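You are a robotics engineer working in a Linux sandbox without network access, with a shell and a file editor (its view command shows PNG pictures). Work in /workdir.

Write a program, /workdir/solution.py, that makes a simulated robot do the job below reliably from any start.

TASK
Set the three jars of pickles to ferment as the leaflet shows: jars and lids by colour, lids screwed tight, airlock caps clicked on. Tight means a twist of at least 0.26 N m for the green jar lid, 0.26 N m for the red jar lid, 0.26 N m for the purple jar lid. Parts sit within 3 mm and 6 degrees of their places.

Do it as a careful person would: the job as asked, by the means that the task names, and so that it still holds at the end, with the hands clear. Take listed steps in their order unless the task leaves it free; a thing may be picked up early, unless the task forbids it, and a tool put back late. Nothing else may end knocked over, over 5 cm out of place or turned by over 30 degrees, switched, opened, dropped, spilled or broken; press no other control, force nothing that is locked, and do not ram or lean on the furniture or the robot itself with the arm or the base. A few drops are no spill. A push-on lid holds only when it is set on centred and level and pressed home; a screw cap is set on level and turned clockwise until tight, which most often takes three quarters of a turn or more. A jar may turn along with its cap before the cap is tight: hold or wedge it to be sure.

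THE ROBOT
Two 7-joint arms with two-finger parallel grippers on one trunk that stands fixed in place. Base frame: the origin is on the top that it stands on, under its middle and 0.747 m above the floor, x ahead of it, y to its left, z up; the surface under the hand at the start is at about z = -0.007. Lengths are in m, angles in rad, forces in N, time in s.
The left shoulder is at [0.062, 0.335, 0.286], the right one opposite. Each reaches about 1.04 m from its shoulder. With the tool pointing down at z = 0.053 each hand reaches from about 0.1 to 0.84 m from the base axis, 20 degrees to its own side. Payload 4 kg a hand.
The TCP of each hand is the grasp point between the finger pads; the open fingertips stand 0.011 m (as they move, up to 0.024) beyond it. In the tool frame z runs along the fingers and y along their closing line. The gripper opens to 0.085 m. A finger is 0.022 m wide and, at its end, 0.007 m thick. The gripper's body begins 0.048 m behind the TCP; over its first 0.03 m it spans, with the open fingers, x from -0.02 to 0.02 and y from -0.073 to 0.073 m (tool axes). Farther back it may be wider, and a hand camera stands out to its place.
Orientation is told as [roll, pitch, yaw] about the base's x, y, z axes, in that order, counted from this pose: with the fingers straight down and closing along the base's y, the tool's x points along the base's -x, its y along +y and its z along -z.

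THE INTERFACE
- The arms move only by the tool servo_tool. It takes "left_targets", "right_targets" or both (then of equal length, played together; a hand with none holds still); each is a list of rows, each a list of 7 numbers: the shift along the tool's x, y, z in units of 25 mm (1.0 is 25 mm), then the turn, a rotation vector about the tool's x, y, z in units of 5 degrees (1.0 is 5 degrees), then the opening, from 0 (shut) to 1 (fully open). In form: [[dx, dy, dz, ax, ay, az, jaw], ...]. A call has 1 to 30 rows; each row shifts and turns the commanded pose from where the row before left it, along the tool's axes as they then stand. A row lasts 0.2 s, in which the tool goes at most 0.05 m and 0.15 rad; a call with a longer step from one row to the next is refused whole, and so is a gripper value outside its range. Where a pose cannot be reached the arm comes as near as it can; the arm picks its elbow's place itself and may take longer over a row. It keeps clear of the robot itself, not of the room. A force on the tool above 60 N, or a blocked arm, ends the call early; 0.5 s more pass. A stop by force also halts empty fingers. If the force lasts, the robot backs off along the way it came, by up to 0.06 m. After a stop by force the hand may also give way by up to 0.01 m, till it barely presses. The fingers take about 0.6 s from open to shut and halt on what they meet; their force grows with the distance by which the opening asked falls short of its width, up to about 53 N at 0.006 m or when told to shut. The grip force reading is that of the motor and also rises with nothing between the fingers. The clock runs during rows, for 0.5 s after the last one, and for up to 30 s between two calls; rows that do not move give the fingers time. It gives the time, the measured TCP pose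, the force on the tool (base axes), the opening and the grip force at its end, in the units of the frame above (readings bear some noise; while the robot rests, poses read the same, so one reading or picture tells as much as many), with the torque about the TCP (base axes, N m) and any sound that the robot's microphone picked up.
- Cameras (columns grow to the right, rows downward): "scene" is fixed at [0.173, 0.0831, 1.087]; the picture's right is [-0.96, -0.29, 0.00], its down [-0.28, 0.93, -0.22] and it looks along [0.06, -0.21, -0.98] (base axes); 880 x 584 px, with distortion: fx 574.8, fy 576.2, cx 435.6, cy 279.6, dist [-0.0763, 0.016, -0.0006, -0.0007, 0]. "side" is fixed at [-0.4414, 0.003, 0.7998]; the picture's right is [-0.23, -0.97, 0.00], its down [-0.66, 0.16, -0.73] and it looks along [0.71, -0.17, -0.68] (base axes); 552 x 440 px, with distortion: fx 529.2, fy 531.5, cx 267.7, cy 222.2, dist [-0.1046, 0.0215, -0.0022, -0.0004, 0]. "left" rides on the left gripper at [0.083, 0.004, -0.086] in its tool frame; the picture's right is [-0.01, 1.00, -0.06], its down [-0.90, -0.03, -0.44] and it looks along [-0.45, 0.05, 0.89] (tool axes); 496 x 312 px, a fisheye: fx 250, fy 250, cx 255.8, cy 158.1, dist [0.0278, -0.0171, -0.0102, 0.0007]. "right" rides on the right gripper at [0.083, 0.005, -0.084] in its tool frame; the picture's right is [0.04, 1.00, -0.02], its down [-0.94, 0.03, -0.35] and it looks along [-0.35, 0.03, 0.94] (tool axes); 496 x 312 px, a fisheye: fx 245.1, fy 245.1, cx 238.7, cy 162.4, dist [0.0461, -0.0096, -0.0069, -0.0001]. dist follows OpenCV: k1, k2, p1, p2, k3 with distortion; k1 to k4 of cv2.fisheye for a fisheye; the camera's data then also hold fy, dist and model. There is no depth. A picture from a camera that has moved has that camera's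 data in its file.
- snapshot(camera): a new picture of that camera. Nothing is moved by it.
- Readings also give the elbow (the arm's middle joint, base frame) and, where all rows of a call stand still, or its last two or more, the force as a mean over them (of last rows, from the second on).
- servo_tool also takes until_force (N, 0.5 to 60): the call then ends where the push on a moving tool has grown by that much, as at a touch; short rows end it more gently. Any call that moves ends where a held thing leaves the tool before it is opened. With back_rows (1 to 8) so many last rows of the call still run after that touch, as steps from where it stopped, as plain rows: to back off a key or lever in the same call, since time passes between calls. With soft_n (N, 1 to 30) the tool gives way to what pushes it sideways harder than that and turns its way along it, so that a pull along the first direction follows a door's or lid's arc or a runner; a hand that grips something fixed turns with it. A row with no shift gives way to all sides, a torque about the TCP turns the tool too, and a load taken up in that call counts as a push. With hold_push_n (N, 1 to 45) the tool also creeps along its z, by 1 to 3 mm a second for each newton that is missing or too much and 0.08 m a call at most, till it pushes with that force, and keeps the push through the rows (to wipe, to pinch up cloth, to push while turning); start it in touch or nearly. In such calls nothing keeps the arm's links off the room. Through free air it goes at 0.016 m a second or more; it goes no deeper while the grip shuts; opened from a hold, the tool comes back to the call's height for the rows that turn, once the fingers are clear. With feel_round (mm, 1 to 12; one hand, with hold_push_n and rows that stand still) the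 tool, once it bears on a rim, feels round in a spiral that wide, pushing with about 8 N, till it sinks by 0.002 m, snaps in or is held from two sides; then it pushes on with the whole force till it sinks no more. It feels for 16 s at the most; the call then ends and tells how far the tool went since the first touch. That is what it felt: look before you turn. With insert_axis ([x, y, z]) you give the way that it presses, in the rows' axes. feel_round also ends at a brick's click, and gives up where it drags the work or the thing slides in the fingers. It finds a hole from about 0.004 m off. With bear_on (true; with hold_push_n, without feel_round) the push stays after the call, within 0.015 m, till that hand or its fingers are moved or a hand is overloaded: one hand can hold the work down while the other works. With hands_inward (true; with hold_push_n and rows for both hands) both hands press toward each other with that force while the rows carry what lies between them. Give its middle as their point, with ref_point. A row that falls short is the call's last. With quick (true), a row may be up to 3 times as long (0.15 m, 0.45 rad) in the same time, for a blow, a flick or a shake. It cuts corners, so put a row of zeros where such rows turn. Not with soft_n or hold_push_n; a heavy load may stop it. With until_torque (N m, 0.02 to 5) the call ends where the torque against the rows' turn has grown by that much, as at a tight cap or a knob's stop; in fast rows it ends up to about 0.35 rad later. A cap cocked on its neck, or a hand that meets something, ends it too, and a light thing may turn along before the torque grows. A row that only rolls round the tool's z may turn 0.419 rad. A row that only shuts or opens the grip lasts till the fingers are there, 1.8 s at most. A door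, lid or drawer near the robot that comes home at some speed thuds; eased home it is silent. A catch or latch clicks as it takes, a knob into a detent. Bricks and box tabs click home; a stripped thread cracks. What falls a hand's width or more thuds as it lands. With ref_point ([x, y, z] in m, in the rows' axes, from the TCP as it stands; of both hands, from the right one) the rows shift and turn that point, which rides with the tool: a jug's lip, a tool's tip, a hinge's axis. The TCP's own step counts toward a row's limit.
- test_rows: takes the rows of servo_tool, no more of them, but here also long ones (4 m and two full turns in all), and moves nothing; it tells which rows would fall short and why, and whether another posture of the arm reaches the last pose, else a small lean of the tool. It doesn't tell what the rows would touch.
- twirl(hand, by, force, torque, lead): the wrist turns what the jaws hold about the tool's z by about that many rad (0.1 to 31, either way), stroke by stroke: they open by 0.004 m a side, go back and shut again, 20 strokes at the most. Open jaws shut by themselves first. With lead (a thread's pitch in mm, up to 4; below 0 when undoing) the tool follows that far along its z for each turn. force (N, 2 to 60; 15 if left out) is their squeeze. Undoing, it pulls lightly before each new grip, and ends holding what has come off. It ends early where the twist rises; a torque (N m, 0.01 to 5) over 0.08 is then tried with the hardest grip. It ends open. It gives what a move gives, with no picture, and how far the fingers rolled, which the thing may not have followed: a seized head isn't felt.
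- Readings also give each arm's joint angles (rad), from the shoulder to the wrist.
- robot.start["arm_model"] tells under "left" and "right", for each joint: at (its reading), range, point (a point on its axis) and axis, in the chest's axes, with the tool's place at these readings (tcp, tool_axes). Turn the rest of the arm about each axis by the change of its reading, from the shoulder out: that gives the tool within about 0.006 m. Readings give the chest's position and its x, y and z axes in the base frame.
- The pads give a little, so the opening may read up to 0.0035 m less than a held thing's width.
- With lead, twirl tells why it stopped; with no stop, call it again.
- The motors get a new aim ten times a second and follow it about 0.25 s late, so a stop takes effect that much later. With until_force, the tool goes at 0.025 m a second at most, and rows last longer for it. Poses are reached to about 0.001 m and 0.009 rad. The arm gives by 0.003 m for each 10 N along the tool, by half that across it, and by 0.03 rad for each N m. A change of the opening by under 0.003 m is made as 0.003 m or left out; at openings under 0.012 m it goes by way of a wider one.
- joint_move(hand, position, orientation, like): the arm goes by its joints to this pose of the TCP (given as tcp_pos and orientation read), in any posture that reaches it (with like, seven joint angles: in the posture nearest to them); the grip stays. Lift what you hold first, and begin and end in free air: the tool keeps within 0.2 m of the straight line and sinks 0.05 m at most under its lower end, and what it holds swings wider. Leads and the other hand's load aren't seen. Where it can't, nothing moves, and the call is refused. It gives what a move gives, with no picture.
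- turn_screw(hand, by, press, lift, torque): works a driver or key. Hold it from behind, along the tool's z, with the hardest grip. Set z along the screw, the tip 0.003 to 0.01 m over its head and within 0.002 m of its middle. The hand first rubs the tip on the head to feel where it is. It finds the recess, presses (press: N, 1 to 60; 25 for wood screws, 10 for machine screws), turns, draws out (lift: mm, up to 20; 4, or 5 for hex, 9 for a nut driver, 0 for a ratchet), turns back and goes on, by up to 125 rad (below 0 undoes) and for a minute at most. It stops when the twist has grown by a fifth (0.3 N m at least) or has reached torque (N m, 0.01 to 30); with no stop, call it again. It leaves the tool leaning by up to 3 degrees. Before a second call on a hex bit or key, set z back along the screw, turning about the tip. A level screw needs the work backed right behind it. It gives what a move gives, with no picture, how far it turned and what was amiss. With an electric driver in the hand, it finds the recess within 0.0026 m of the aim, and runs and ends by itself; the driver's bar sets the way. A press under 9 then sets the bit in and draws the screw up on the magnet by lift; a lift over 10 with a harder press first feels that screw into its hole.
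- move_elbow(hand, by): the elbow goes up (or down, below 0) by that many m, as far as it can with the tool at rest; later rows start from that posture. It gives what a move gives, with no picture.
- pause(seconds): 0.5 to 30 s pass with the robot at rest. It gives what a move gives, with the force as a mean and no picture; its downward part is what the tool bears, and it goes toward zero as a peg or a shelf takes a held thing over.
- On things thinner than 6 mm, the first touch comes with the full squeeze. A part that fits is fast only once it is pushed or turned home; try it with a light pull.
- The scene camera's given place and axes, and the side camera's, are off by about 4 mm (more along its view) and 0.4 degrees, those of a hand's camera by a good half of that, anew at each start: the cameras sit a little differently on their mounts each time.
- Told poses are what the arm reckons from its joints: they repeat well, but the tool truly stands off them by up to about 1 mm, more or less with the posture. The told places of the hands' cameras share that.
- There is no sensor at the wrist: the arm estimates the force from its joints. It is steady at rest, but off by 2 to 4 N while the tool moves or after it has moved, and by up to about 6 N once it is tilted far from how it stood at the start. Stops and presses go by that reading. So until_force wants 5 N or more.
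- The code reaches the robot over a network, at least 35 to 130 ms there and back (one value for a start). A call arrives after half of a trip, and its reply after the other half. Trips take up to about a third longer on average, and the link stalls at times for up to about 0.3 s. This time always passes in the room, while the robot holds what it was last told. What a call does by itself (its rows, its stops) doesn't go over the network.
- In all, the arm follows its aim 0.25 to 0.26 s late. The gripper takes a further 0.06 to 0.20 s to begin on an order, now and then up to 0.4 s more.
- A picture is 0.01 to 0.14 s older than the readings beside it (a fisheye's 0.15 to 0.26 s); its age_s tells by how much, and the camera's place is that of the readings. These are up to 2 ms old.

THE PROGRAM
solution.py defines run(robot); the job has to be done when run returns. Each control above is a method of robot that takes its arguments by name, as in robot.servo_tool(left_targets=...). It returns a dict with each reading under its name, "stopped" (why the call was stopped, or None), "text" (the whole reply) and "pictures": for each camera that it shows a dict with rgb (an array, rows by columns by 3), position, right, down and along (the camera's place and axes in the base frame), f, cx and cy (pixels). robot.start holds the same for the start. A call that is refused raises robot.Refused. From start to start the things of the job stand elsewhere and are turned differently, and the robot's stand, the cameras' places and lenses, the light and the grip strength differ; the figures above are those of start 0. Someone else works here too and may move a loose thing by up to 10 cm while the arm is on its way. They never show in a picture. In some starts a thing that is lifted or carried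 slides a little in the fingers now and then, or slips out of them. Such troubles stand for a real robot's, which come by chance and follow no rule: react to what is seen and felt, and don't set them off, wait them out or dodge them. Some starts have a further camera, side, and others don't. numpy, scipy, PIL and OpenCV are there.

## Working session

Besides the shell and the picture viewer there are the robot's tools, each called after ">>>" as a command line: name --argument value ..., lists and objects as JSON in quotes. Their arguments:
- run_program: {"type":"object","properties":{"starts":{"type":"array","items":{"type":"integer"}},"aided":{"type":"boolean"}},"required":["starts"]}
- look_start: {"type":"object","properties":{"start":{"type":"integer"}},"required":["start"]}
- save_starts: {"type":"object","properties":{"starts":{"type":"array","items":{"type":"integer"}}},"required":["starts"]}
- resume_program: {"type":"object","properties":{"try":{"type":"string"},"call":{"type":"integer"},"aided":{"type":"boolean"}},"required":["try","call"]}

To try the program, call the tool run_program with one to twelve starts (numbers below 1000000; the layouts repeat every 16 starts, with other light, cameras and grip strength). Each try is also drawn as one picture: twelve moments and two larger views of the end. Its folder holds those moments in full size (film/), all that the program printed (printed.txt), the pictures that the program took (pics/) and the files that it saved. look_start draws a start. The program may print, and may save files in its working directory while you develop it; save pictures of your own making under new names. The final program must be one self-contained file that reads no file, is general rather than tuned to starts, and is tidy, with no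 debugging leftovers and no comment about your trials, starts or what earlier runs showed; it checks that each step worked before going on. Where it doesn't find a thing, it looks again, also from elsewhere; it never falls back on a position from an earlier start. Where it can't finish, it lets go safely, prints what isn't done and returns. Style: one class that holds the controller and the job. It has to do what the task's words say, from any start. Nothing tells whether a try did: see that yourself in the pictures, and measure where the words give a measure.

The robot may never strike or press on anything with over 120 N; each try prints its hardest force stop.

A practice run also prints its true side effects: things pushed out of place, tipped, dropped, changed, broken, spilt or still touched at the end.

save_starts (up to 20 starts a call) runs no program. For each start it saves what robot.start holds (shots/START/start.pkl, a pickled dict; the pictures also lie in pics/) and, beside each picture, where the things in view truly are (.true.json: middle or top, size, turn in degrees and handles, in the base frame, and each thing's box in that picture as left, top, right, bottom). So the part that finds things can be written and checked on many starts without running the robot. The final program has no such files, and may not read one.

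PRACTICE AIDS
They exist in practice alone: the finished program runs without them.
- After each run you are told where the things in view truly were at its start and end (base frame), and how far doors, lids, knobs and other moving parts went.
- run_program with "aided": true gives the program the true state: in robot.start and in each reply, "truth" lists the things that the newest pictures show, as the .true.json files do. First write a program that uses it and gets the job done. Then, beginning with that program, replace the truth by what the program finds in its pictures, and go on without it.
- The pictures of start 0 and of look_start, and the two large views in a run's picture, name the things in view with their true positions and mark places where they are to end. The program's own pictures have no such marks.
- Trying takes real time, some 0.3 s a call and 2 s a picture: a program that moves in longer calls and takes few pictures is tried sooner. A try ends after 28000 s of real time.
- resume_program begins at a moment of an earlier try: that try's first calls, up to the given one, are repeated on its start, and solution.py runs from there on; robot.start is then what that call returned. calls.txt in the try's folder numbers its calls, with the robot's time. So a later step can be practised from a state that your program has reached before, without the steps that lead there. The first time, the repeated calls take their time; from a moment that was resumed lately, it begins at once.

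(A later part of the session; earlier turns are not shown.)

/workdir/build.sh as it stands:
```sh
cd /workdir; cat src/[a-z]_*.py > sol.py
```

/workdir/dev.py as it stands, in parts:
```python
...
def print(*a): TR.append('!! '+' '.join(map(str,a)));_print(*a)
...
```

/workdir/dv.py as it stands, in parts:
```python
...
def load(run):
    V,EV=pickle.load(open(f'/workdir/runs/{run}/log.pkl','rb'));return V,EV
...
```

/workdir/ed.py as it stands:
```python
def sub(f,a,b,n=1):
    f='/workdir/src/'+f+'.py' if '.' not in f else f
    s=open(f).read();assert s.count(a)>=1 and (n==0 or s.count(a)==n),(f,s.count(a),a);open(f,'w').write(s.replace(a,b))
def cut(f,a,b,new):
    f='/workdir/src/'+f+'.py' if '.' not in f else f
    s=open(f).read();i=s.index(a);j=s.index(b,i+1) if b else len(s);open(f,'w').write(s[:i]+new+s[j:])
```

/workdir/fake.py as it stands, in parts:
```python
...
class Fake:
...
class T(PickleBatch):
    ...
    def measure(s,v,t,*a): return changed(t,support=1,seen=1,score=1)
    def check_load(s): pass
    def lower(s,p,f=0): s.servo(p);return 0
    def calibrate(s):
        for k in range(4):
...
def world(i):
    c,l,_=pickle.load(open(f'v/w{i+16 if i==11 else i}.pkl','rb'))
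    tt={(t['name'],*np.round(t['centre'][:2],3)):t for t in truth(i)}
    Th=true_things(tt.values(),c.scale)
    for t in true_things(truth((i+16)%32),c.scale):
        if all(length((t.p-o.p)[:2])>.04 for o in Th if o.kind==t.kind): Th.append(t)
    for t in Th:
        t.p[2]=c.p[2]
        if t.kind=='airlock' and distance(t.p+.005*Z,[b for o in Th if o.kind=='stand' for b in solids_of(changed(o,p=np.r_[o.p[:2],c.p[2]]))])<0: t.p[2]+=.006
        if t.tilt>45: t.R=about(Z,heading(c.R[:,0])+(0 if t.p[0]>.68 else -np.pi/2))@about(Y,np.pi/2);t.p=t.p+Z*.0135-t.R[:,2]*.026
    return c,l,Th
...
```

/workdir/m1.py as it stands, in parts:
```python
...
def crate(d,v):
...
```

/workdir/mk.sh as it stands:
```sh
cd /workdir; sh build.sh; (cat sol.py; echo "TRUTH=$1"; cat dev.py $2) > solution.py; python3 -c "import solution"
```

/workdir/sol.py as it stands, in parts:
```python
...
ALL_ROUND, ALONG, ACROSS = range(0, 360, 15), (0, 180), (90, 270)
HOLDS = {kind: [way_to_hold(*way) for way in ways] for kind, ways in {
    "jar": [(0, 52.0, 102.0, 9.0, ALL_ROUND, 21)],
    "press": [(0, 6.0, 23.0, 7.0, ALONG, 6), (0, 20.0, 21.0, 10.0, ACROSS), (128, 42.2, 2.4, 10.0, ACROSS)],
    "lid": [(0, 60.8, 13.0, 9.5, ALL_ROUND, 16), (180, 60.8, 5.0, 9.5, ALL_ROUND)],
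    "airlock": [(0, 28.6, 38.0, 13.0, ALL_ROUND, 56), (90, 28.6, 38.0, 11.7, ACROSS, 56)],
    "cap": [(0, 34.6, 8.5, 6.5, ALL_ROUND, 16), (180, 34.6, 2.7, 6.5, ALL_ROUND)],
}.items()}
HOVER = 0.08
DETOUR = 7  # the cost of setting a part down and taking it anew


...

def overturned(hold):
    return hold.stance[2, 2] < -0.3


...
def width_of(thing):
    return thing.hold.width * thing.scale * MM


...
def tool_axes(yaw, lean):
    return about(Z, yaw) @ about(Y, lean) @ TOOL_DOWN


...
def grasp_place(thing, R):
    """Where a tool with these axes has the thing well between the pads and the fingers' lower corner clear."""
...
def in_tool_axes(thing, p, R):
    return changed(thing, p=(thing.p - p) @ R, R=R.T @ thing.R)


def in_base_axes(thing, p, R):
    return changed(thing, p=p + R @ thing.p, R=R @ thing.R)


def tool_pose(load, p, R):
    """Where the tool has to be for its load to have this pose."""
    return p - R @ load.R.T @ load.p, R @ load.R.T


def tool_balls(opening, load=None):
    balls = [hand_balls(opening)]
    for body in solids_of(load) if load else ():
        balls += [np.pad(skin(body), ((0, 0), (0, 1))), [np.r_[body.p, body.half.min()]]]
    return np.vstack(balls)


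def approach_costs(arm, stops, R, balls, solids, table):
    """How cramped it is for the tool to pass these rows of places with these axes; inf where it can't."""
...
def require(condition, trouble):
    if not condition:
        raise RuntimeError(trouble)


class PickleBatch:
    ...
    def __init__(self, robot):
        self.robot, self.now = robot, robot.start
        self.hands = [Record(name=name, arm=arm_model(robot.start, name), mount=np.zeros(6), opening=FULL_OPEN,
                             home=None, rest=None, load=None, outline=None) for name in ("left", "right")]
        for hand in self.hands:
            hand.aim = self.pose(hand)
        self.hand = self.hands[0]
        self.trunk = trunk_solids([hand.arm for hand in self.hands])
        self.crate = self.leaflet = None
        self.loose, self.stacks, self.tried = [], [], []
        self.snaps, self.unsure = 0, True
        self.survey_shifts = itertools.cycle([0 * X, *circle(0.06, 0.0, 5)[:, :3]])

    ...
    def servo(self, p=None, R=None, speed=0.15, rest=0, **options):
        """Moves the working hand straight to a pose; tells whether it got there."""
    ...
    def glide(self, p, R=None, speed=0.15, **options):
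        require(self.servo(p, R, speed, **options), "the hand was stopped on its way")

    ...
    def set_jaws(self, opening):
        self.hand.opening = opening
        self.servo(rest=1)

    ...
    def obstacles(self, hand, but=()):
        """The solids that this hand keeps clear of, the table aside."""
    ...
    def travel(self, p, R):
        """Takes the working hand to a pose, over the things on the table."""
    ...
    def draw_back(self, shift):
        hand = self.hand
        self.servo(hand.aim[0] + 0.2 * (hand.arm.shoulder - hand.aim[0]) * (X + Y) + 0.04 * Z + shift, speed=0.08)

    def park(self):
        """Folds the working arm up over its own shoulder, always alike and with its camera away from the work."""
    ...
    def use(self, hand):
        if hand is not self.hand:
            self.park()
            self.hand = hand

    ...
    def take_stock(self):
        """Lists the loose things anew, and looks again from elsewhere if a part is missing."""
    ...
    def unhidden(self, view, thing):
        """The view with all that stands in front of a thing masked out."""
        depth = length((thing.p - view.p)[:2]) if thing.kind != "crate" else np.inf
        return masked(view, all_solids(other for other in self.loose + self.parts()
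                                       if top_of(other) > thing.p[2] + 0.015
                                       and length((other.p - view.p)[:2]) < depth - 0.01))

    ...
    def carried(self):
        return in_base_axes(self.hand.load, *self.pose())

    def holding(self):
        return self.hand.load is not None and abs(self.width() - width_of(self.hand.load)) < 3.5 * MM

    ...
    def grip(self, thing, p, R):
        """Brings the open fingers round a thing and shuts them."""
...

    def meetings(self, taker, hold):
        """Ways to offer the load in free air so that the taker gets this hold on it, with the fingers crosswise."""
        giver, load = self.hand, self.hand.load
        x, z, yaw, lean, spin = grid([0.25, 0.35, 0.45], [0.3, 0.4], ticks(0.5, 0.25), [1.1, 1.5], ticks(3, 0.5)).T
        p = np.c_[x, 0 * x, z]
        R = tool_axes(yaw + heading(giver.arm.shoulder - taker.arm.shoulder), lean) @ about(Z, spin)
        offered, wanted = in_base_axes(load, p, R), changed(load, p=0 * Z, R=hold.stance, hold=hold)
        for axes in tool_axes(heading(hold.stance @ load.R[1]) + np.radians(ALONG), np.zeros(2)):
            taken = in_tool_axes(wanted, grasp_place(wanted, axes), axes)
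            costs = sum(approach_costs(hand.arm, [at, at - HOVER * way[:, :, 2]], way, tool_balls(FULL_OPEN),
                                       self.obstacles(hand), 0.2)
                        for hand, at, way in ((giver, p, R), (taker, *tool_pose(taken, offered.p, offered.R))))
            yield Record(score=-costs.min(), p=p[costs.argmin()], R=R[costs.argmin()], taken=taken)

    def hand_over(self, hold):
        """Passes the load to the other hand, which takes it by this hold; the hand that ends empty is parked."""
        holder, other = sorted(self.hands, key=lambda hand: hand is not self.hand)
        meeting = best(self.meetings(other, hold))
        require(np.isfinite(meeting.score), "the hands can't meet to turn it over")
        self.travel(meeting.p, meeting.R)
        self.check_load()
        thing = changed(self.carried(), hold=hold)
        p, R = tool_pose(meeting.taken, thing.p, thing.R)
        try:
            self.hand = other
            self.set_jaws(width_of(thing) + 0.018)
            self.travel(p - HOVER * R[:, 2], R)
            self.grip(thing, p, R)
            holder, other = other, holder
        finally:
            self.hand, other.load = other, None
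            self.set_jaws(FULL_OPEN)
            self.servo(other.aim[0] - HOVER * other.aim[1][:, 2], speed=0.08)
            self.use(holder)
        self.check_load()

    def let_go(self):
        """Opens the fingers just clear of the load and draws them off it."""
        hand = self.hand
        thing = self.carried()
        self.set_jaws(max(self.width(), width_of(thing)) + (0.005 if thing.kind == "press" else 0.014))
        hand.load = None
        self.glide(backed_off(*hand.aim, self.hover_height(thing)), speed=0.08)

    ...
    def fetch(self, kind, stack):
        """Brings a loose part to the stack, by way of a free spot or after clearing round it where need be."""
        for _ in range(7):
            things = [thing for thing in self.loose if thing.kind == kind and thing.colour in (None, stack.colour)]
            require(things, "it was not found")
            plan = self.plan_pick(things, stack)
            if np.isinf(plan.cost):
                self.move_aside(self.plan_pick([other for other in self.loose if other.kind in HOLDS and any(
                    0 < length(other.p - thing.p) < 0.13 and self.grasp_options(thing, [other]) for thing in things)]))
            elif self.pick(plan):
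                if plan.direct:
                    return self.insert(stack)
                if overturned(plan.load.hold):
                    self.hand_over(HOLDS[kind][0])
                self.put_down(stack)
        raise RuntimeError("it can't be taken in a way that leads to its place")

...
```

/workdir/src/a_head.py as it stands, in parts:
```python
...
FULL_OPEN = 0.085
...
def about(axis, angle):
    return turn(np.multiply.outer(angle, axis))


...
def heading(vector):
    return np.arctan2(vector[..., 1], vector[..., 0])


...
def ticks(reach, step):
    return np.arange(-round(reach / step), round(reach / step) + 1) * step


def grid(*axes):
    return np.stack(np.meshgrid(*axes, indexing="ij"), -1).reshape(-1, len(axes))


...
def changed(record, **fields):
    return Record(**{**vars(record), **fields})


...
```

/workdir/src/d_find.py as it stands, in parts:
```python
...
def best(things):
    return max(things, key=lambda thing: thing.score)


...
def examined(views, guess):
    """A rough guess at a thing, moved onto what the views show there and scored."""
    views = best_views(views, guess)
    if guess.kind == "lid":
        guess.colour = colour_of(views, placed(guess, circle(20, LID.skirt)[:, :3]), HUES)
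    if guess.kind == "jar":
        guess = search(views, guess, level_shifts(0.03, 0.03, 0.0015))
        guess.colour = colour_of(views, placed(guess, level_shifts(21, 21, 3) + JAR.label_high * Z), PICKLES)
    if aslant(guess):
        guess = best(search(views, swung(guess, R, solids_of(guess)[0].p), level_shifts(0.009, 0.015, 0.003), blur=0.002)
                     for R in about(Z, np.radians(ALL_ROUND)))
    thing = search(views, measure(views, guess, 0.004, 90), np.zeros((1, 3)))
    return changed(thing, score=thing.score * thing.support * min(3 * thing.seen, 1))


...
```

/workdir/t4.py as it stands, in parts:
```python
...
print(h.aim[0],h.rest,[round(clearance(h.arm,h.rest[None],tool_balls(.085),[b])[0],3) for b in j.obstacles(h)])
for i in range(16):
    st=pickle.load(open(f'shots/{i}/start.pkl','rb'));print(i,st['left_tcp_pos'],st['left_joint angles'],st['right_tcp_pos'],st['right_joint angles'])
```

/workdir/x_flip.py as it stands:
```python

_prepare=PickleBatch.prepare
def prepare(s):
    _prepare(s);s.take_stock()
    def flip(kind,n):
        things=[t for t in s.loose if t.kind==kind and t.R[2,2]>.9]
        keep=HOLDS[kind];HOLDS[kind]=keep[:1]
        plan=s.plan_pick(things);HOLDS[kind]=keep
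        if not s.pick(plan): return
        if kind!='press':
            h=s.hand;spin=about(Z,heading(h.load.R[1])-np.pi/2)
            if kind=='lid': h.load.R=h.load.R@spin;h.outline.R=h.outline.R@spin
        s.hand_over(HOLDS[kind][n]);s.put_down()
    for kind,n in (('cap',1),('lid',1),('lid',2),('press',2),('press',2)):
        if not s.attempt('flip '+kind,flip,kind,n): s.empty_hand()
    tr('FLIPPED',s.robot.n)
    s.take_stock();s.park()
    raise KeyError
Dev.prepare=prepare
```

```bash
cat /tmp/bash_jobs.1000/de7abc34c5b8/std*
```

```text
299:        return np.vstack([skirt, from_below(circle(LID.hole, LID.ceiling, 20, black))])
3_48 |j 77 64 58 |l 89 83 82 x31Il |c 95 93 78 |p 92 84 82 x50Tp |s 60 |a 85 75 74 30s
3_48 |j 62 52 32 |l 92 85 81I x28Il |c 97 88 88 |p 96T 94T 92 x29Tp |s 63 |a 82 75 73 29s
3_48 |j 73 70 59 |l 92 89 75I x29Il |c 99 95 93 |p 98T 89 79T x32Tp |s 68 |a 89 86 84 32s
3_50 |j 58 56 41 |l 90 82 80 x30Il |c 94 92 89 |p 89 89 87 x22Tp |s 63 |a 70 57 53 29s
3_50 |j 53 52 47 |l 87 77 76I x30Il |c 92 82 75 |p 93T 88 62T x29T |s 62 |a 65 50 49 26s
3_50 |j 67 63 58 |l 90 81 75I x34Il |c 98 94 87 |p 92T 90 65T x26T |s 57 |a 76 63 52 31s
2_29 |j 72 66 64 |l 85 76 68 x32Il |c 88 79 76 |p 94 78 77 x32Tp |s 74 |a 86 80 76 34s
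2_32 |j 70 62 54 |l 81 71 70 x26Il |c 92 87 85 |p 87 85 83 x37Tp |s 64 |a 91 88 76 28s
2_33 |j 66 52 46 |l 71 71 70 x35Il |c 84 83 76 x21 |p 81 75 71 x29Ta |s 60 |a 83 80 51 x18La 27s
2_34 |j 66 55 55 |l 88 86 84 x27Il |c 97 92 85 |p 92 88 86 |s 67 |a 67 50 39 x24L 28s
2_35 |j 79 59 57 |l 80 79 74 x32Il |c 87 86 83 |p 80 75 71 x17Tp |s 58 |a 86 77 70 29s
2_35 |j 50 |l 84 82 79 x33Il |c 91 84 81 |p 87 75 75 x31Tp |s 61 |a 85 84 80 28s
2_35 |j |l |c 90 87 84 |p x16T |s 67 |a 17s
2_39 |j 66 58 49 |l 79 77 71 x29Il |c 93 92 76 |p 91 91 83 x20Tp |s 70 |a 64 60 58 33s
2_41 |j 73 70 69 |l 80 76 70 x39Il |c 98 96 76 |p 87 84 81 x29Tp |s 74 |a 89 81 72 35s
2_41 |j |l |c 89 |p |s 73 |a x20L 18s
2_41 |j |l |c 83 |p x22T |s 79 |a 22s
2_41 |j |l |c 68 |p x20T |s 70 |a 18s
2_41 |j |l |c 86 |p x20T |s 78 |a x29L 21s
2_43 |j 56 53 33 |l 75 74 71 x35Il |c 87 87 78 |p 87 84 75 x42Tp |s 67 |a 87 80 75 31s
2_43 |j |l |c 92 83 81 |p x19Ta |s 60 |a 90 72 59L 22s
2_43 |j |l |c 97 |p |s 87 |a 17s
2_43 |j |l |c 85 |p x20T |s 78 |a 17s
2_43 |j |l |c 83 |p |s 68 |a 15s
2_43 |j |l |c 79 |p x20T |s 69 |a 15s
2_44 |j 62 60 57 |l 70 65 60 x36Il |c 90 88 87 |p 91 86 85 x28Tp |s 53 |a 86 84 81 31s
2_45 |j 71 65 64 |l 82 71 65 x37Il |c 90 84 67 |p 86 83 61 x36Tp |s 68 |a 84 81 78 35s
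2_46 |j 64 62 62 |l 84 82 71 x20Il |c 89 86 84 |p 95 90 88 x27Tp |s 65 |a 77 76 76 34s
2_47 |j 72 64 55 |l 74 73 70 x36Il |c 94 89 88 |p 83 82 82 x32Tp |s 62 |a 88 69 66 34s
1_28 |j 74 73 64 |l 73 69 69 x40Il |c 93 88 84 |p 87 86 84 x30Tp |s 59 |a 89 78 76 30s
1_28 |j |l |c 86 |p x20T |s 65 |a 18s
1_29 |j 66 58 55 |l 86 74 68 x32Il |c 90 83 78 |p 94 79 67 x31Tp |s 77 |a 86 78 76 34s
1_29 |j 52 47 46 |l 91 65 57 x33Il |c 95 85 80 |p 96 72 65 x38Tp |s 70 |a 79 78 77 29s
1_29 |j 62 54 42 |l 82 66 57 x41Il |c 85 81 73 |p 91 79 70 x33Tp |s 67 |a 89 86 76 28s
1_29 |j |l x16I |c 99 95 94 x21 |p x22T |s 81 |a x23L 17s
1_30 |j 64 61 60 |l 86 79 75 x25Il |c 96 92 89 |p 93 92 85 x35Tp |s 69 |a 86 82 81 33s
1_31 |j 61 54 52 |l 73 64 61 x29Il |c 92 90 89 |p 78 73 68 x30Tp |s 67 |a 74 69 69 31s
1_31 |j 60 50 |l 76 69 61 x28Il |c 90 83 83 |p 84 73 52 x31Tp |s 58 |a 64 62 54 x25L 26s
1_33 |j 58 48 43 |l 72 68 68 x40Il |c 82 73 72 x19 |p 84 74 72 x30Ta |s 60 |a 85 80 52 25s
1_33 |j 56 42 37 |l 64 57 56 x37Il |c 83 75 69 |p 73 68 55 x20T |s 69 |a 59 51 46 23s
1_33 |j |l 70 60 55 x34Il |c 90 87 78 |p 80 69 67 x24Tp |s 63 |a 74 51 44 x20L 27s
1_33 |j |l 62 61 54 x33Il |c 80 80 68 |p 76 72 66 x44Ta |s 59 |a 73 59 44 x18L 24s
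1_33 |j |l 72 71 71 x39Il |c 78 74 58 |p 78 64 51 x32Tp |s 72 |a 69 61 59 x21La 25s
1_33 |j |l 66 64 61 x36Il |c 83 82 77 x21 |p 69 55 54 x35Ta |s 58 |a 85 82 61 x18La 16s
1_33 |j |l 70 66 56 x39Il |c 75 68 67 |p 76 62 58 x24T |s 62 |a 75 70 68 22s
1_33 |j |l 68 60 58 x36Il |c 85 83 74 |p 78 26T(d259) |s 67 |a 85 73 19s
1_36 |j 73 67 64 |l 96 90 70 x34Il |c 99 89 88 |p 89 83 74 x20Ta |s 74 |a 82 82 81 28s
1_37 |j 80 72 70 |l 87 87 74 x35Il |c 94 91 87 |p 84 82 77 x23Tp |s 75 |a 64 61 40 31s
1_37 |j |l 89 84 79 x32Il |c 94 91 88 |p 79 65 x31Tp |s 77 |a 67 45 39 x21L 29s
1_37 |j |l 85 74 74 x40Il |c 95 94 81 |p 84 x26Tp |s 74 |a 53 48 45 26s
1_38 |j 64 56 49 |l 90 80 67 x36Il |c 89 79 67 |p 87 80 68 x41Tp |s 64 |a 82 72 66 34s
1_40 |j 67 67 49 |l 77 74 73 x37Il |c 93 85 84 |p 86 85 82 x29Tp |s 74 |a 77L 61L 56L 31s
1_42 |j 77 68 59 |l 90 88 77 x31Il |c 86 85 77 |p 88 86 82 x32Tp |s 75 |a 90 86 80 29s
[[-3.054 -2.199 -3.054  0.035 -3.054 -2.042 -3.054]
 [ 3.054  2.199  3.054  2.531  3.054  2.042  3.054]] [0.421 0.314 0.309] [0.06  0.33  0.286]
```

```bash
cd /workdir && python3 - <<'EOF'
from ed import *
sub('f_plan','''def overturned(hold):
    return hold.stance[2, 2] < -0.3
''','''def overturned(thing):
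    return thing.R[2, 2] < -0.3
''')
sub('g_job','overturned(hold)','overturned(thing)')
sub('g_job','overturned(plan.load.hold)','overturned(plan.thing)')
sub('d_find','''    return changed(thing, score=thing.score * thing.support * min(3 * thing.seen, 1))''','''    score = max(thing.score, 0) * thing.support * min(3 * thing.seen, 1)
    return changed(thing, score=score ** 2 if overturned(thing) else score)''')
sub('d_find','moved onto what the views show there and scored."""','moved onto what the views show there and scored, a plain underside more strictly."""')
sub('fake.py',"t.R=about(Z,heading(c.R[:,0])+(0 if t.p[0]>.68 else -np.pi/2))@about(Y,np.pi/2)","t.R=about(Z,heading(c.R[:,0])+(np.pi/2 if t.p[0]>.68 else 0))@about(X,np.pi/2)")
sub('fake.py',"    def check_load(s): pass\n","    def check_load(s): pass\n    def unhidden(s,v,t): return v\n")
sub('fake.py',"FULL=1\n","FULL=1;sol.measure_closely=lambda v,t:changed(t,support=1,seen=1,score=1)\n")
EOF
sh build.sh; cat > s12.py <<'EOF'
from fake import *
for i in (0,2,5,8,12):
    st=pickle.load(open(f'shots/{i}/start.pkl','rb'));r=Fake(st);j=T(r);j.out=[]
    j.crate,j.leaflet,j.loose=world(i)
    for j.hand in j.hands: j.draw_back(-.04*j.crate.R[:,1])
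    for j.hand in j.hands[::-1]: j.park()
    for kind,a,b in (('cap',1,0),('lid',1,0),('press',2,0)):
      s=f'{i} {kind}'
      for giver,taker in (j.hands,j.hands[::-1]):
        j.hand=giver;h=HOLDS[kind][a];th=Record(kind=kind,colour='red',scale=1,p=0*Z,R=h.stance,hold=h);s+=' |'
        for yaw,lean in ((90,0),(270,0),(90,15),(90,-15)):
            R=tool_axes(np.radians(yaw),np.radians(lean));giver.load=in_tool_axes(th,grasp_place(th,R),R)
            m=best(j.meetings(taker,HOLDS[kind][b]));s+=f' {-m.score:.1f}'
      print(s,m.p,m.R[:,2])
EOF
python3 s12.py
```

```text
0 cap | 0.6 0.6 0.3 0.3 | inf inf 0.4 0.4 [0.35 0.   0.4 ] [-0.247  0.966 -0.071]
0 lid | 0.5 0.5 0.3 0.3 | 1.5 1.5 0.3 0.3 [0.45 0.   0.4 ] [-0.247  0.966 -0.071]
0 press | 0.0 0.0 0.1 0.0 | 0.0 0.0 0.0 0.0 [0.35 0.   0.4 ] [ 0.22   0.864 -0.454]
2 cap | 0.6 0.6 0.2 0.2 | inf inf 0.4 0.3 [0.35 0.   0.4 ] [-0.247  0.966 -0.071]
2 lid | 0.5 0.5 0.2 0.2 | 0.7 0.7 0.3 0.3 [0.45 0.   0.4 ] [-0.247  0.966 -0.071]
2 press | 0.0 0.0 0.1 0.0 | 0.0 0.0 0.0 0.0 [0.35 0.   0.4 ] [ 0.22   0.864 -0.454]
5 cap | 0.9 0.9 0.2 0.2 | inf inf 0.6 0.5 [0.45 0.   0.3 ] [ 0.247  0.966 -0.071]
5 lid | 0.3 0.3 0.2 0.2 | 1.5 1.5 0.3 0.5 [0.45 0.   0.3 ] [ 0.247  0.966 -0.071]
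5 press | 0.1 0.1 0.2 0.1 | 0.1 0.2 0.2 0.1 [0.45 0.   0.4 ] [-0.     0.997 -0.071]
8 cap | inf inf 0.3 0.3 | inf inf inf inf [0.25 0.   0.3 ] [ 0.427  0.782 -0.454]
8 lid | inf inf 0.3 0.3 | inf inf 1.5 inf [0.25 0.   0.3 ] [ 0.427  0.782 -0.454]
8 press | 0.0 0.0 0.1 0.0 | 0.0 0.0 0.1 0.0 [0.35 0.   0.4 ] [-0.221  0.863 -0.454]
12 cap | inf inf 0.4 0.4 | inf inf inf inf [0.25 0.   0.3 ] [ 0.427  0.782 -0.454]
12 lid | inf inf 0.4 0.4 | inf inf inf inf [0.25 0.   0.3 ] [ 0.427  0.782 -0.454]
12 press | 0.1 0.1 0.1 0.1 | 0.0 0.0 0.1 0.0 [0.45 0.   0.4 ] [ 0.246  0.967 -0.071]
```

```bash
cd /workdir && python3 - <<'EOF'
from ed import *
sub('g_job','''        x, z, yaw, lean, spin = grid([0.25, 0.35, 0.45], [0.3, 0.4], ticks(0.5, 0.25), [1.1, 1.5], ticks(3, 0.5)).T
        p = np.c_[x, 0 * x, z]
''','''        poses = grid([0.2, 0.3, 0.4], ticks(0.1, 0.1), [0.3, 0.4, 0.5], ticks(0.75, 0.25), [1.1, 1.4, 1.7], ticks(3, 1))
        p, (yaw, lean, spin) = poses[:, :3], poses[:, 3:].T
''')
sub('g_job','at - HOVER * way','at - STAND_OFF * way')
sub('g_job','p - HOVER * R[:, 2]','p - STAND_OFF * R[:, 2]')
sub('g_job','- HOVER * other.aim','- STAND_OFF * other.aim')
sub('f_plan','HOVER = 0.08\n','HOVER = 0.08\nSTAND_OFF = 0.13  # from where one hand goes straight to the other\n')
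sub('s12.py','(0,2,5,8,12)','range(16)')
sub('s12.py',",('lid',1,0),('press',2,0))",",)")
EOF
sh build.sh; time python3 s12.py
```

```text
0 cap | 1.8 1.8 0.5 0.6 | inf inf 0.5 0.5 [0.3 0.  0.4] [-0.245  0.961  0.129]
   !! room [-0.076] [[ 0.011 -0.024  0.     1.869 -0.     1.295  3.13 ]]
1 cap | inf inf 0.5 0.6 | inf inf 0.5 0.5 [0.3 0.  0.4] [-0.245  0.961  0.129]
2 cap | 0.7 0.7 0.3 0.3 | inf inf 0.5 0.5 [0.3 0.  0.4] [-0.246  0.961  0.129]
3 cap | inf inf 0.5 0.6 | inf inf 0.6 0.6 [0.3 0.  0.4] [-0.245  0.961  0.129]
4 cap | inf inf 0.5 0.6 | inf inf 0.5 0.5 [0.3 0.  0.4] [-0.245  0.961  0.129]
5 cap | 0.6 0.6 0.2 0.2 | inf inf 0.2 0.2 [ 0.4 -0.1  0.4] [ 0.244  0.955 -0.17 ]
   !! room [-0.016] [[0.072 0.025 0.    1.618 0.    1.498 3.07 ]]
6 cap | inf inf 0.5 0.6 | inf inf inf inf [ 0.2 -0.1  0.3] [ 0.608  0.652 -0.454]
7 cap | inf inf 0.5 0.6 | inf inf 0.6 0.6 [0.3 0.  0.4] [-0.245  0.961  0.129]
8 cap | inf inf 0.5 0.6 | inf inf 0.7 0.6 [0.3 0.  0.4] [-0.246  0.961  0.129]
9 cap | 0.6 0.6 0.2 0.2 | inf inf 0.3 0.3 [ 0.4 -0.1  0.4] [ 0.244  0.955 -0.17 ]
10 cap | inf inf 0.7 0.8 | inf inf inf inf [ 0.2 -0.1  0.3] [ 0.607  0.652 -0.454]
   !! room [-0.03] [[ 0.057 -0.032  0.     1.645 -0.     1.529  3.084]]
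11 cap | inf inf 0.5 0.6 | inf inf 0.5 0.5 [0.3 0.  0.4] [-0.245  0.961  0.129]
12 cap | inf inf 0.5 0.6 | inf inf 0.7 0.7 [0.3 0.  0.4] [-0.246  0.961  0.129]
13 cap | inf inf 0.5 0.6 | inf inf 0.6 0.6 [0.3 0.  0.4] [-0.245  0.961  0.129]
   !! room [-0.043] [[0.045 0.13  0.    1.631 0.    1.38  3.097]]
14 cap | 0.6 0.6 0.3 0.2 | inf inf 0.7 0.7 [ 0.4 -0.1  0.4] [-0.     0.992  0.129]
   !! room [-0.055] [[ 0.03   0.218  0.     1.609 -0.004  1.314  3.11 ]]
15 cap | 0.6 0.6 0.3 0.2 | inf inf 0.2 0.2 [ 0.4 -0.1  0.4] [ 0.244  0.955 -0.17 ]
real	0m33.797s
user	1m5.852s
sys	0m0.060s
```

```bash
cd /workdir && python3 - <<'EOF'
from ed import *
cut('g_job','    def meetings(','    def let_go','''    def meetings(self, taker, hold):
        """Ways to offer the load in free air so that the taker gets this hold on it, with the fingers crosswise."""
        giver, load, balls = self.hand, self.hand.load, tool_balls(FULL_OPEN)
        poses = grid(0.35 + ticks(0.1, 0.05), [-0.1, -0.05, 0], [0.3, 0.4], ticks(0.6, 0.15), [1.2, 1.5], ticks(3, 1))
        p, (yaw, lean, spin) = poses[:, :3], poses[:, 3:].T
        R = tool_axes(yaw + heading(giver.arm.shoulder - taker.arm.shoulder), lean) @ about(Z, spin)
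        offering = approach_costs(giver.arm, [p], R, balls, self.obstacles(giver), 0.2)
        offered, wanted = in_base_axes(load, p, R), changed(load, p=0 * Z, R=hold.stance, hold=hold)
        for axes in tool_axes(heading(hold.stance @ load.R[1]) + np.radians(ALONG), np.zeros(2)):
            taken = in_tool_axes(wanted, grasp_place(wanted, axes), axes)
            at, way = tool_pose(taken, offered.p, offered.R)
            stops = [at, at - STAND_OFF * way[:, :, 2]]
            costs = offering + approach_costs(taker.arm, stops, way, balls, self.obstacles(taker), 0.2)
            yield Record(score=-costs.min(), p=p[costs.argmin()], R=R[costs.argmin()], taken=taken)

    def hand_over(self, hold):
        """Passes the load to the other hand, which takes it by this hold; the hand that ends empty is parked."""
        holder, empty = giver, taker = sorted(self.hands, key=lambda hand: hand is not self.hand)
        meeting = best(self.meetings(taker, hold))
        require(np.isfinite(meeting.score), "the hands can't meet to turn it over")
        self.travel(meeting.p, meeting.R)
        self.check_load()
        thing = changed(self.carried(), hold=hold)
        p, R = tool_pose(meeting.taken, thing.p, thing.R)
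        try:
            self.hand = taker
            self.set_jaws(width_of(thing) + 0.018)
            self.travel(p - STAND_OFF * R[:, 2], R)
            self.glide(p - 0.04 * R[:, 2])
            self.grip(thing, p, R)
            holder, empty = taker, giver
        finally:
            self.hand, empty.load = empty, None
            self.set_jaws(FULL_OPEN)
            self.hand = taker
            self.servo(taker.aim[0] - STAND_OFF * taker.aim[1][:, 2], speed=0.08)
            self.hand = empty
            self.use(holder)
        self.check_load()

''')
sub('g_job','''        hand = self.hand
        for _ in range(3):
            if self.holding():
                self.servo(''','''        hand = next((other for other in self.hands if other.load), self.hand)
        self.use(hand)
        for _ in range(3):
            if self.holding():
                self.servo(''')
EOF
sh build.sh; time python3 s12.py | grep -v room
```

```text
0 cap | 0.1 0.1 0.0 0.0 | 0.5 0.5 0.2 0.2 [ 0.45 -0.1   0.4 ] [-0.295  0.953 -0.071]
1 cap | 0.2 0.2 0.1 0.1 | 0.6 0.6 0.3 0.3 [ 0.45 -0.1   0.4 ] [-0.295  0.953 -0.071]
2 cap | 0.1 0.1 0.0 0.0 | 0.4 0.4 0.2 0.2 [ 0.45 -0.1   0.4 ] [-0.295  0.953 -0.071]
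3 cap | 0.2 0.2 0.1 0.1 | inf inf 0.4 0.4 [ 0.45 -0.1   0.4 ] [-0.295  0.953 -0.071]
4 cap | 0.2 0.2 0.1 0.1 | 1.2 1.2 0.3 0.3 [ 0.45 -0.1   0.4 ] [-0.294  0.953 -0.071]
5 cap | 0.1 0.1 0.1 0.1 | 0.3 0.3 0.2 0.2 [ 0.45 -0.1   0.4 ] [ 0.295  0.953 -0.071]
6 cap | 0.2 0.2 0.1 0.1 | inf inf 1.3 1.2 [ 0.45 -0.1   0.4 ] [-0.434  0.898 -0.071]
7 cap | 0.1 0.1 0.1 0.1 | 1.3 1.3 0.3 0.3 [ 0.45 -0.1   0.4 ] [-0.295  0.953 -0.071]
8 cap | 0.2 0.2 0.1 0.1 | inf inf 0.4 0.5 [ 0.45 -0.1   0.4 ] [-0.295  0.953 -0.071]
9 cap | 0.1 0.1 0.1 0.1 | 0.4 0.4 0.2 0.2 [ 0.45 -0.1   0.4 ] [ 0.295  0.953 -0.071]
10 cap | 0.3 0.3 0.2 0.2 | inf inf 1.1 1.2 [ 0.45 -0.1   0.4 ] [-0.434  0.898 -0.071]
11 cap | 0.2 0.2 0.1 0.1 | 0.8 0.8 0.3 0.3 [ 0.45 -0.1   0.4 ] [-0.294  0.953 -0.071]
12 cap | 0.2 0.2 0.2 0.2 | inf inf 0.7 0.9 [ 0.45 -0.05  0.4 ] [-0.434  0.898 -0.071]
13 cap | 0.2 0.2 0.1 0.1 | inf inf 0.4 0.4 [ 0.45 -0.1   0.4 ] [-0.295  0.953 -0.071]
14 cap | 0.1 0.1 0.1 0.1 | 0.8 0.8 0.3 0.3 [ 0.45 -0.1   0.4 ] [ 0.295  0.953 -0.071]
15 cap | 0.1 0.1 0.1 0.1 | 0.4 0.4 0.2 0.2 [ 0.45 -0.1   0.4 ] [ 0.295  0.953 -0.071]
real	0m29.147s
user	0m55.667s
sys	0m0.909s
```

```bash
cd /workdir && python3 - <<'EOF'
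from ed import *
sub('g_job','''        poses = grid(0.35 + ticks(0.1, 0.05), [-0.1, -0.05, 0], [0.3, 0.4], ticks(0.6, 0.15), [1.2, 1.5], ticks(3, 1))
        p, (yaw, lean, spin) = poses[:, :3], poses[:, 3:].T
''','''        poses = grid(ticks(0.1, 0.1), ticks(0.14, 0.07), [0.3, 0.4], ticks(0.75, 0.15), [1.2, 1.5], ticks(3, 1))
        p, (yaw, lean, spin) = self.crate.p + poses[:, :3], poses[:, 3:].T
''')
EOF
sh build.sh; time python3 s12.py | grep -v room
```

```text
0 cap | 0.1 0.1 0.1 0.1 | 0.1 0.1 0.1 0.0 [ 0.38  -0.204  0.395] [ 0.149  0.986 -0.071]
1 cap | 0.2 0.2 0.1 0.1 | 0.2 0.2 0.0 0.1 [ 0.344 -0.19   0.395] [-0.139  0.922 -0.362]
2 cap | 0.1 0.1 0.1 0.1 | 0.1 0.1 0.0 0.0 [ 0.399 -0.189  0.395] [ 0.149  0.986 -0.071]
3 cap | 0.2 0.2 0.1 0.1 | 0.1 0.1 0.1 0.1 [ 0.318 -0.262  0.395] [ 0.275  0.89  -0.362]
4 cap | 0.3 0.3 0.1 0.1 | 0.1 0.1 0.1 0.1 [ 0.331 -0.292  0.395] [ 0.276  0.89  -0.362]
5 cap | 0.1 0.1 0.1 0.1 | 0.6 0.6 0.3 0.3 [ 0.453 -0.062  0.395] [ 0.295  0.953 -0.071]
6 cap | 0.1 0.1 0.1 0.1 | inf inf 0.5 1.1 [ 0.427 -0.12   0.395] [-0.295  0.953 -0.071]
7 cap | 0.1 0.1 0.1 0.1 | 0.1 0.1 0.1 0.0 [ 0.379 -0.196  0.395] [ 0.149  0.986 -0.071]
8 cap | 0.2 0.2 0.1 0.1 | 0.1 0.1 0.1 0.1 [ 0.319 -0.288  0.395] [ 0.275  0.89  -0.362]
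9 cap | 0.1 0.1 0.1 0.1 | 1.8 1.8 0.7 0.7 [ 0.56  -0.067  0.295] [ 0.295  0.953 -0.071]
10 cap | 0.2 0.2 0.2 0.2 | 0.2 0.2 0.1 0.1 [ 0.259 -0.31   0.295] [-0.     0.997 -0.071]
11 cap | 0.2 0.2 0.1 0.1 | 0.2 0.2 0.1 0.1 [ 0.374 -0.23   0.395] [ 0.149  0.986 -0.071]
12 cap | 0.2 0.2 0.2 0.2 | 0.1 0.1 0.1 0.1 [ 0.261 -0.285  0.295] [-0.     0.997 -0.071]
13 cap | 0.2 0.2 0.1 0.1 | 0.3 0.3 0.0 0.1 [ 0.439 -0.19   0.395] [ 0.     0.997 -0.071]
14 cap | 0.1 0.1 0.1 0.1 | inf inf 1.0 0.8 [ 0.482 -0.077  0.295] [ 0.434  0.898 -0.071]
15 cap | 0.1 0.1 0.1 0.1 | 1.5 1.5 0.6 0.5 [ 0.559 -0.054  0.295] [ 0.295  0.953 -0.071]
real	0m37.783s
user	1m12.225s
sys	0m1.518s
```

```bash
cd /workdir && python3 - <<'EOF'
from ed import *
sub('g_job','''grid(ticks(0.1, 0.1), ticks(0.14, 0.07), [0.3, 0.4],''','''grid([0.25, 0.35, 0.45], ticks(0.3, 0.1), [0.3, 0.4],''')
sub('g_job','self.crate.p + poses[:, :3]','poses[:, :3]')
sub('x_flip.py',"(('cap',1),('lid',1),('lid',2),('press',2),('press',2))","(('cap',1),('lid',1),('press',2))")
sub('x_flip.py',"    s.take_stock();s.park()\n    raise KeyError\n","    s.unsure=True\n")
EOF
sh mk.sh 0 x_flip.py; time python3 s12.py | grep -v room | cut -c1-45 | paste - -
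```

```text
0 cap | 0.2 0.2 0.0 0.0 | 0.1 0.1 0.1 0.1 [ 0	1 cap | 0.2 0.2 0.1 0.1 | 0.1 0.1 0.1 0.1 [ 0
2 cap | 0.2 0.2 0.0 0.0 | 0.1 0.1 0.1 0.1 [ 0	3 cap | 0.2 0.2 0.1 0.1 | 0.1 0.1 0.1 0.1 [ 0
4 cap | 0.2 0.2 0.1 0.1 | 0.1 0.1 0.1 0.1 [ 0	5 cap | 0.2 0.2 0.1 0.1 | 0.1 0.1 0.1 0.1 [ 0
6 cap | 0.2 0.2 0.1 0.1 | 0.1 0.1 0.1 0.1 [ 0	7 cap | 0.2 0.2 0.1 0.1 | 0.1 0.1 0.1 0.1 [ 0
8 cap | 0.2 0.2 0.1 0.1 | 0.1 0.1 0.1 0.1 [ 0	9 cap | 0.2 0.2 0.1 0.1 | 0.1 0.1 0.1 0.1 [ 0
10 cap | 0.3 0.3 0.3 0.2 | 0.2 0.2 0.1 0.1 [ 	11 cap | 0.2 0.2 0.1 0.1 | 0.1 0.1 0.1 0.1 [ 
12 cap | 0.2 0.2 0.2 0.2 | 0.2 0.2 0.1 0.1 [ 	13 cap | 0.2 0.2 0.1 0.1 | 0.1 0.1 0.1 0.1 [ 
14 cap | 0.2 0.2 0.1 0.1 | 0.1 0.1 0.1 0.1 [ 	15 cap | 0.2 0.2 0.1 0.1 | 0.1 0.1 0.1 0.1 [ 
real	0m53.638s
user	1m42.045s
sys	0m2.729s
```

>>> run_program --starts '[54,56,57,58]' --aided true

```text
start 54: the program ran to its end; ended at 1757 s after 1003 calls; force stops 0; side effects: none; picture: runs/014_start54/film.png
truly, at the start (base frame, m): cucumber pickle jar middle [0.159, 0.019, 0.042], turned 55.0 degrees; pickle press middle [0.26, -0.185, 0.004], turned 60.0 degrees; airlock middle [0.637, -0.037, 0.023], turned -120.0 degrees; pepper pickle jar middle [0.102, 0.204, 0.042], turned 170.0 degrees; pickle press middle [0.692, -0.208, 0.004], turned 130.0 degrees; airlock middle [0.694, -0.047, 0.023], turned -60.0 degrees; cabbage pickle jar middle [0.235, 0.203, 0.042], turned -62.0 degrees; pickle press middle [0.545, -0.059, 0.004], turned -175.0 degrees; airlock middle [0.79, -0.005, 0.017], turned -175.0 degrees; green jar lid middle [0.427, -0.109, 0.005], turned -89.0 degrees; airlock cap middle [0.636, 0.083, -0.003], turned 164.0 degrees; red jar lid middle [0.325, 0.2, 0.005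], turned -64.0 degrees; airlock cap middle [0.64, 0.028, -0.003], turned -16.0 degrees; purple jar lid middle [0.545, -0.227, 0.005], turned 73.0 degrees; airlock cap middle [0.846, 0.087, -0.003], turned -161.0 degrees; pickle batch leaflet middle [0.668, 0.241, 0.12], turned -5.0 degrees
truly, at the end (base frame, m): cucumber pickle jar middle [0.328, 0.04, 0.05], turned -7.0 degrees; pickle press middle [0.329, 0.04, 0.085], turned 174.0 degrees; airlock middle [0.328, 0.039, 0.127], turned -90.0 degrees; pepper pickle jar middle [0.423, 0.03, 0.05], turned 172.0 degrees; pickle press middle [0.516, 0.022, 0.085], turned -9.0 degrees; airlock middle [0.423, 0.03, 0.127], turned -2.0 degrees; cabbage pickle jar middle [0.516, 0.021, 0.05], turned -99.0 degrees; pickle press middle [0.423, 0.029, 0.085], turned 173.0 degrees; airlock middle [0.515, 0.021, 0.127], turned -84.0 degrees; green jar lid middle [0.328, 0.04, 0.101], turned -138.0 degrees; airlock cap middle [0.328, 0.039, 0.151], turned 114.0 degrees; red jar lid middle [0.423, 0.03, 0.101], turned -92.0 degrees; airlock cap middle [0.423, 0.03, 0.151], turned -171.0 degrees; purple jar lid middle [0.516, 0.021, 0.101], turned 134.0 degrees; airlock cap middle [0.515, 0.021, 0.151], turned 84.0 degrees
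green jar: done
red jar: done
purple jar: done
parts [5, 5, 5] calls 1003 pics 198 cpu 96

start 56: the program ran to its end; ended at 3551 s after 2035 calls; force stops 0; side effects: none; picture: runs/014_start56/film.png
truly, at the start (base frame, m): cucumber pickle jar middle [0.47, 0.118, 0.043], turned -30.0 degrees; pickle press middle [0.559, -0.465, 0.005], turned -137.0 degrees; airlock middle [0.597, -0.272, 0.005], turned -41.0 degrees; pepper pickle jar middle [0.268, -0.188, 0.043], turned 31.0 degrees; pickle press middle [0.142, -0.056, 0.005], turned -134.0 degrees; airlock middle [0.568, -0.413, 0.005], turned -40.0 degrees; cabbage pickle jar middle [0.078, 0.07, 0.043], turned 59.0 degrees; pickle press middle [0.397, -0.437, 0.005], turned -166.0 degrees; airlock middle [0.698, -0.452, 0.005], turned -126.0 degrees; green jar lid middle [0.402, -0.277, 0.005], turned -20.0 degrees; airlock cap middle [0.636, -0.234, -0.003], turned 157.0 degrees; red jar lid middle [0.493, -0.374, 0.005], turned -14.0 degrees; airlock cap middle [0.721, -0.353, -0.003], turned -10.0 degrees; purple jar lid middle [0.275, -0.301, 0.005], turned -146.0 degrees; airlock cap middle [0.739, -0.498, -0.003], turned 135.0 degrees; pickle batch leaflet middle [0.767, -0.127, 0.121], turned -45.0 degrees
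truly, at the end (base frame, m): cucumber pickle jar middle [0.349, -0.089, 0.051], turned -42.0 degrees; pickle press middle [0.42, -0.155, 0.086], turned -42.0 degrees; airlock middle [0.42, -0.154, 0.129], turned 89.0 degrees; pepper pickle jar middle [0.42, -0.154, 0.051], turned 48.0 degrees; airlock middle [0.349, -0.088, 0.129], turned 53.0 degrees; cabbage pickle jar middle [0.49, -0.216, 0.051], turned -44.0 degrees; pickle press middle [0.49, -0.216, 0.086], turned -44.0 degrees; airlock middle [0.48, -0.554, 0.018], turned -119.0 degrees; green jar lid middle [0.349, -0.089, 0.102], turned -138.0 degrees; airlock cap middle [0.349, -0.088, 0.153], turned -147.0 degrees; red jar lid middle [0.42, -0.154, 0.102], turned 122.0 degrees; airlock cap middle [0.057, -0.152, -0.003], turned 149.0 degrees; purple jar lid middle [0.49, -0.216, 0.102], turned 91.0 degrees; airlock cap middle [0.42, -0.154, 0.153], turned 153.0 degrees
red jar, press: the hand was stopped on its way
red jar, airlock: the hand was stopped on its way
red jar, airlock: something is in the hand's way
red jar, airlock: it does not go in
red jar, airlock: it does not go in
setting the airlock down: there is no free spot for it
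setting the airlock down: there is no free spot for it
setting the airlock down: there is no free spot for it
purple jar, airlock: it was not found
purple jar, airlock: it was not found
purple jar, airlock: it was not found
purple jar, airlock: it was not found
purple jar, airlock: it was not found
green jar: done
red jar: done
purple jar: not done: airlock, cap
parts [5, 5, 3] calls 2035 pics 482 cpu 525

start 57: the program ran to its end; ended at 2157 s after 1186 calls; force stops 0; side effects: none; picture: runs/014_start57/film.png
truly, at the start (base frame, m): cucumber pickle jar middle [0.101, 0.034, 0.051], turned -151.0 degrees; pickle press middle [0.218, 0.022, 0.012], turned -152.0 degrees; airlock middle [0.711, 0.019, 0.031], turned -66.0 degrees; pepper pickle jar middle [0.206, 0.205, 0.051], turned 121.0 degrees; pickle press middle [0.196, -0.141, 0.012], turned -179.0 degrees; airlock middle [0.819, 0.061, 0.025], turned 36.0 degrees; cabbage pickle jar middle [0.35, -0.066, 0.051], turned -45.0 degrees; pickle press middle [0.655, 0.145, 0.012], turned -7.0 degrees; airlock middle [0.743, 0.097, 0.025], turned 72.0 degrees; green jar lid middle [0.536, -0.075, 0.012], turned 170.0 degrees; airlock cap middle [0.554, 0.154, 0.004], turned -58.0 degrees; red jar lid middle [0.637, -0.191, 0.012], turned 123.0 degrees; airlock cap middle [0.759, 0.182, 0.004], turned 51.0 degrees; purple jar lid middle [0.608, -0.067, 0.012], turned -30.0 degrees; airlock cap middle [0.839, 0.201, 0.004], turned 168.0 degrees; pickle batch leaflet middle [0.592, 0.348, 0.134], turned 4.0 degrees
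truly, at the end (base frame, m): cucumber pickle jar middle [0.363, 0.07, 0.059], turned -88.0 degrees; pickle press middle [0.363, 0.07, 0.095], turned -178.0 degrees; airlock middle [0.363, 0.071, 0.139], turned -65.0 degrees; pepper pickle jar middle [0.459, 0.075, 0.059], turned -178.0 degrees; pickle press middle [0.555, 0.079, 0.095], turned -7.0 degrees; airlock middle [0.825, 0.202, 0.012], turned -166.0 degrees; cabbage pickle jar middle [0.555, 0.08, 0.059], turned -87.0 degrees; pickle press middle [0.46, 0.076, 0.095], turned 2.0 degrees; airlock middle [0.459, 0.076, 0.139], turned -18.0 degrees; green jar lid middle [0.363, 0.07, 0.111], turned 58.0 degrees; airlock cap middle [0.363, 0.071, 0.163], turned -116.0 degrees; red jar lid middle [0.459, 0.075, 0.111], turned 118.0 degrees; airlock cap middle [0.784, 0.059, 0.004], turned 63.0 degrees; purple jar lid middle [0.555, 0.08, 0.111], turned -51.0 degrees; airlock cap middle [0.459, 0.076, 0.163], turned -163.0 degrees
flip cap: the fingers did not close on it
purple jar, airlock: it does not sit in its place
purple jar, airlock: no hand can take it
purple jar, airlock: no hand can take it
purple jar, airlock: no hand can take it
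purple jar, airlock: no hand can take it
green jar: done
red jar: done
purple jar: not done: airlock, cap
parts [5, 5, 3] calls 1186 pics 255 cpu 221

start 58: the program ran to its end; ended at 2687 s after 1532 calls; force stops 0; side effects: none; picture: runs/014_start58/film.png
truly, at the start (base frame, m): cucumber pickle jar middle [0.129, 0.045, 0.046], turned 80.0 degrees; pickle press middle [0.195, -0.142, 0.008], turned -142.0 degrees; airlock middle [0.489, -0.371, 0.027], turned -162.0 degrees; pepper pickle jar middle [0.344, 0.048, 0.046], turned -19.0 degrees; pickle press middle [0.386, -0.314, 0.008], turned -62.0 degrees; airlock middle [0.532, -0.412, 0.027], turned 73.0 degrees; cabbage pickle jar middle [0.051, -0.176, 0.046], turned -87.0 degrees; pickle press middle [0.286, -0.192, 0.008], turned 2.0 degrees; airlock middle [0.605, -0.413, 0.021], turned 131.0 degrees; green jar lid middle [0.38, -0.396, 0.008], turned 59.0 degrees; airlock cap middle [0.552, -0.234, 0.0], turned -124.0 degrees; red jar lid middle [0.222, -0.259, 0.008], turned -47.0 degrees; airlock cap middle [0.579, -0.331, 0.0], turned 13.0 degrees; purple jar lid middle [0.399, -0.508, 0.008], turned -131.0 degrees; airlock cap middle [0.667, -0.396, 0.0], turned 14.0 degrees; pickle batch leaflet middle [0.695, -0.13, 0.137], turned -42.0 degrees
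truly, at the end (base frame, m): cucumber pickle jar middle [0.296, -0.111, 0.054], turned 136.0 degrees; pickle press middle [0.366, -0.176, 0.09], turned -42.0 degrees; airlock middle [0.366, -0.176, 0.133], turned -83.0 degrees; pepper pickle jar middle [0.366, -0.176, 0.054], turned -132.0 degrees; pickle press middle [0.296, -0.111, 0.09], turned -44.0 degrees; airlock middle [0.436, -0.239, 0.133], turned 120.0 degrees; cabbage pickle jar middle [0.437, -0.239, 0.054], turned 47.0 degrees; pickle press middle [0.436, -0.239, 0.09], turned 139.0 degrees; airlock middle [0.296, -0.111, 0.133], turned -141.0 degrees; green jar lid middle [0.296, -0.111, 0.106], turned 103.0 degrees; airlock cap middle [0.366, -0.176, 0.157], turned -76.0 degrees; red jar lid middle [0.366, -0.176, 0.106], turned -142.0 degrees; airlock cap middle [0.296, -0.111, 0.158], turned 63.0 degrees; purple jar lid middle [0.437, -0.239, 0.106], turned -151.0 degrees; airlock cap middle [0.436, -0.239, 0.157], turned 33.0 degrees
green jar, lid: the hand was stopped on its way
red jar, cap: it does not sit in its place
red jar, cap: there is no free way for the arm
red jar, cap: it does not go in
red jar, cap: it does not go in
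green jar: done
red jar: done
purple jar: done
parts [5, 5, 5] calls 1532 pics 320 cpu 260
```

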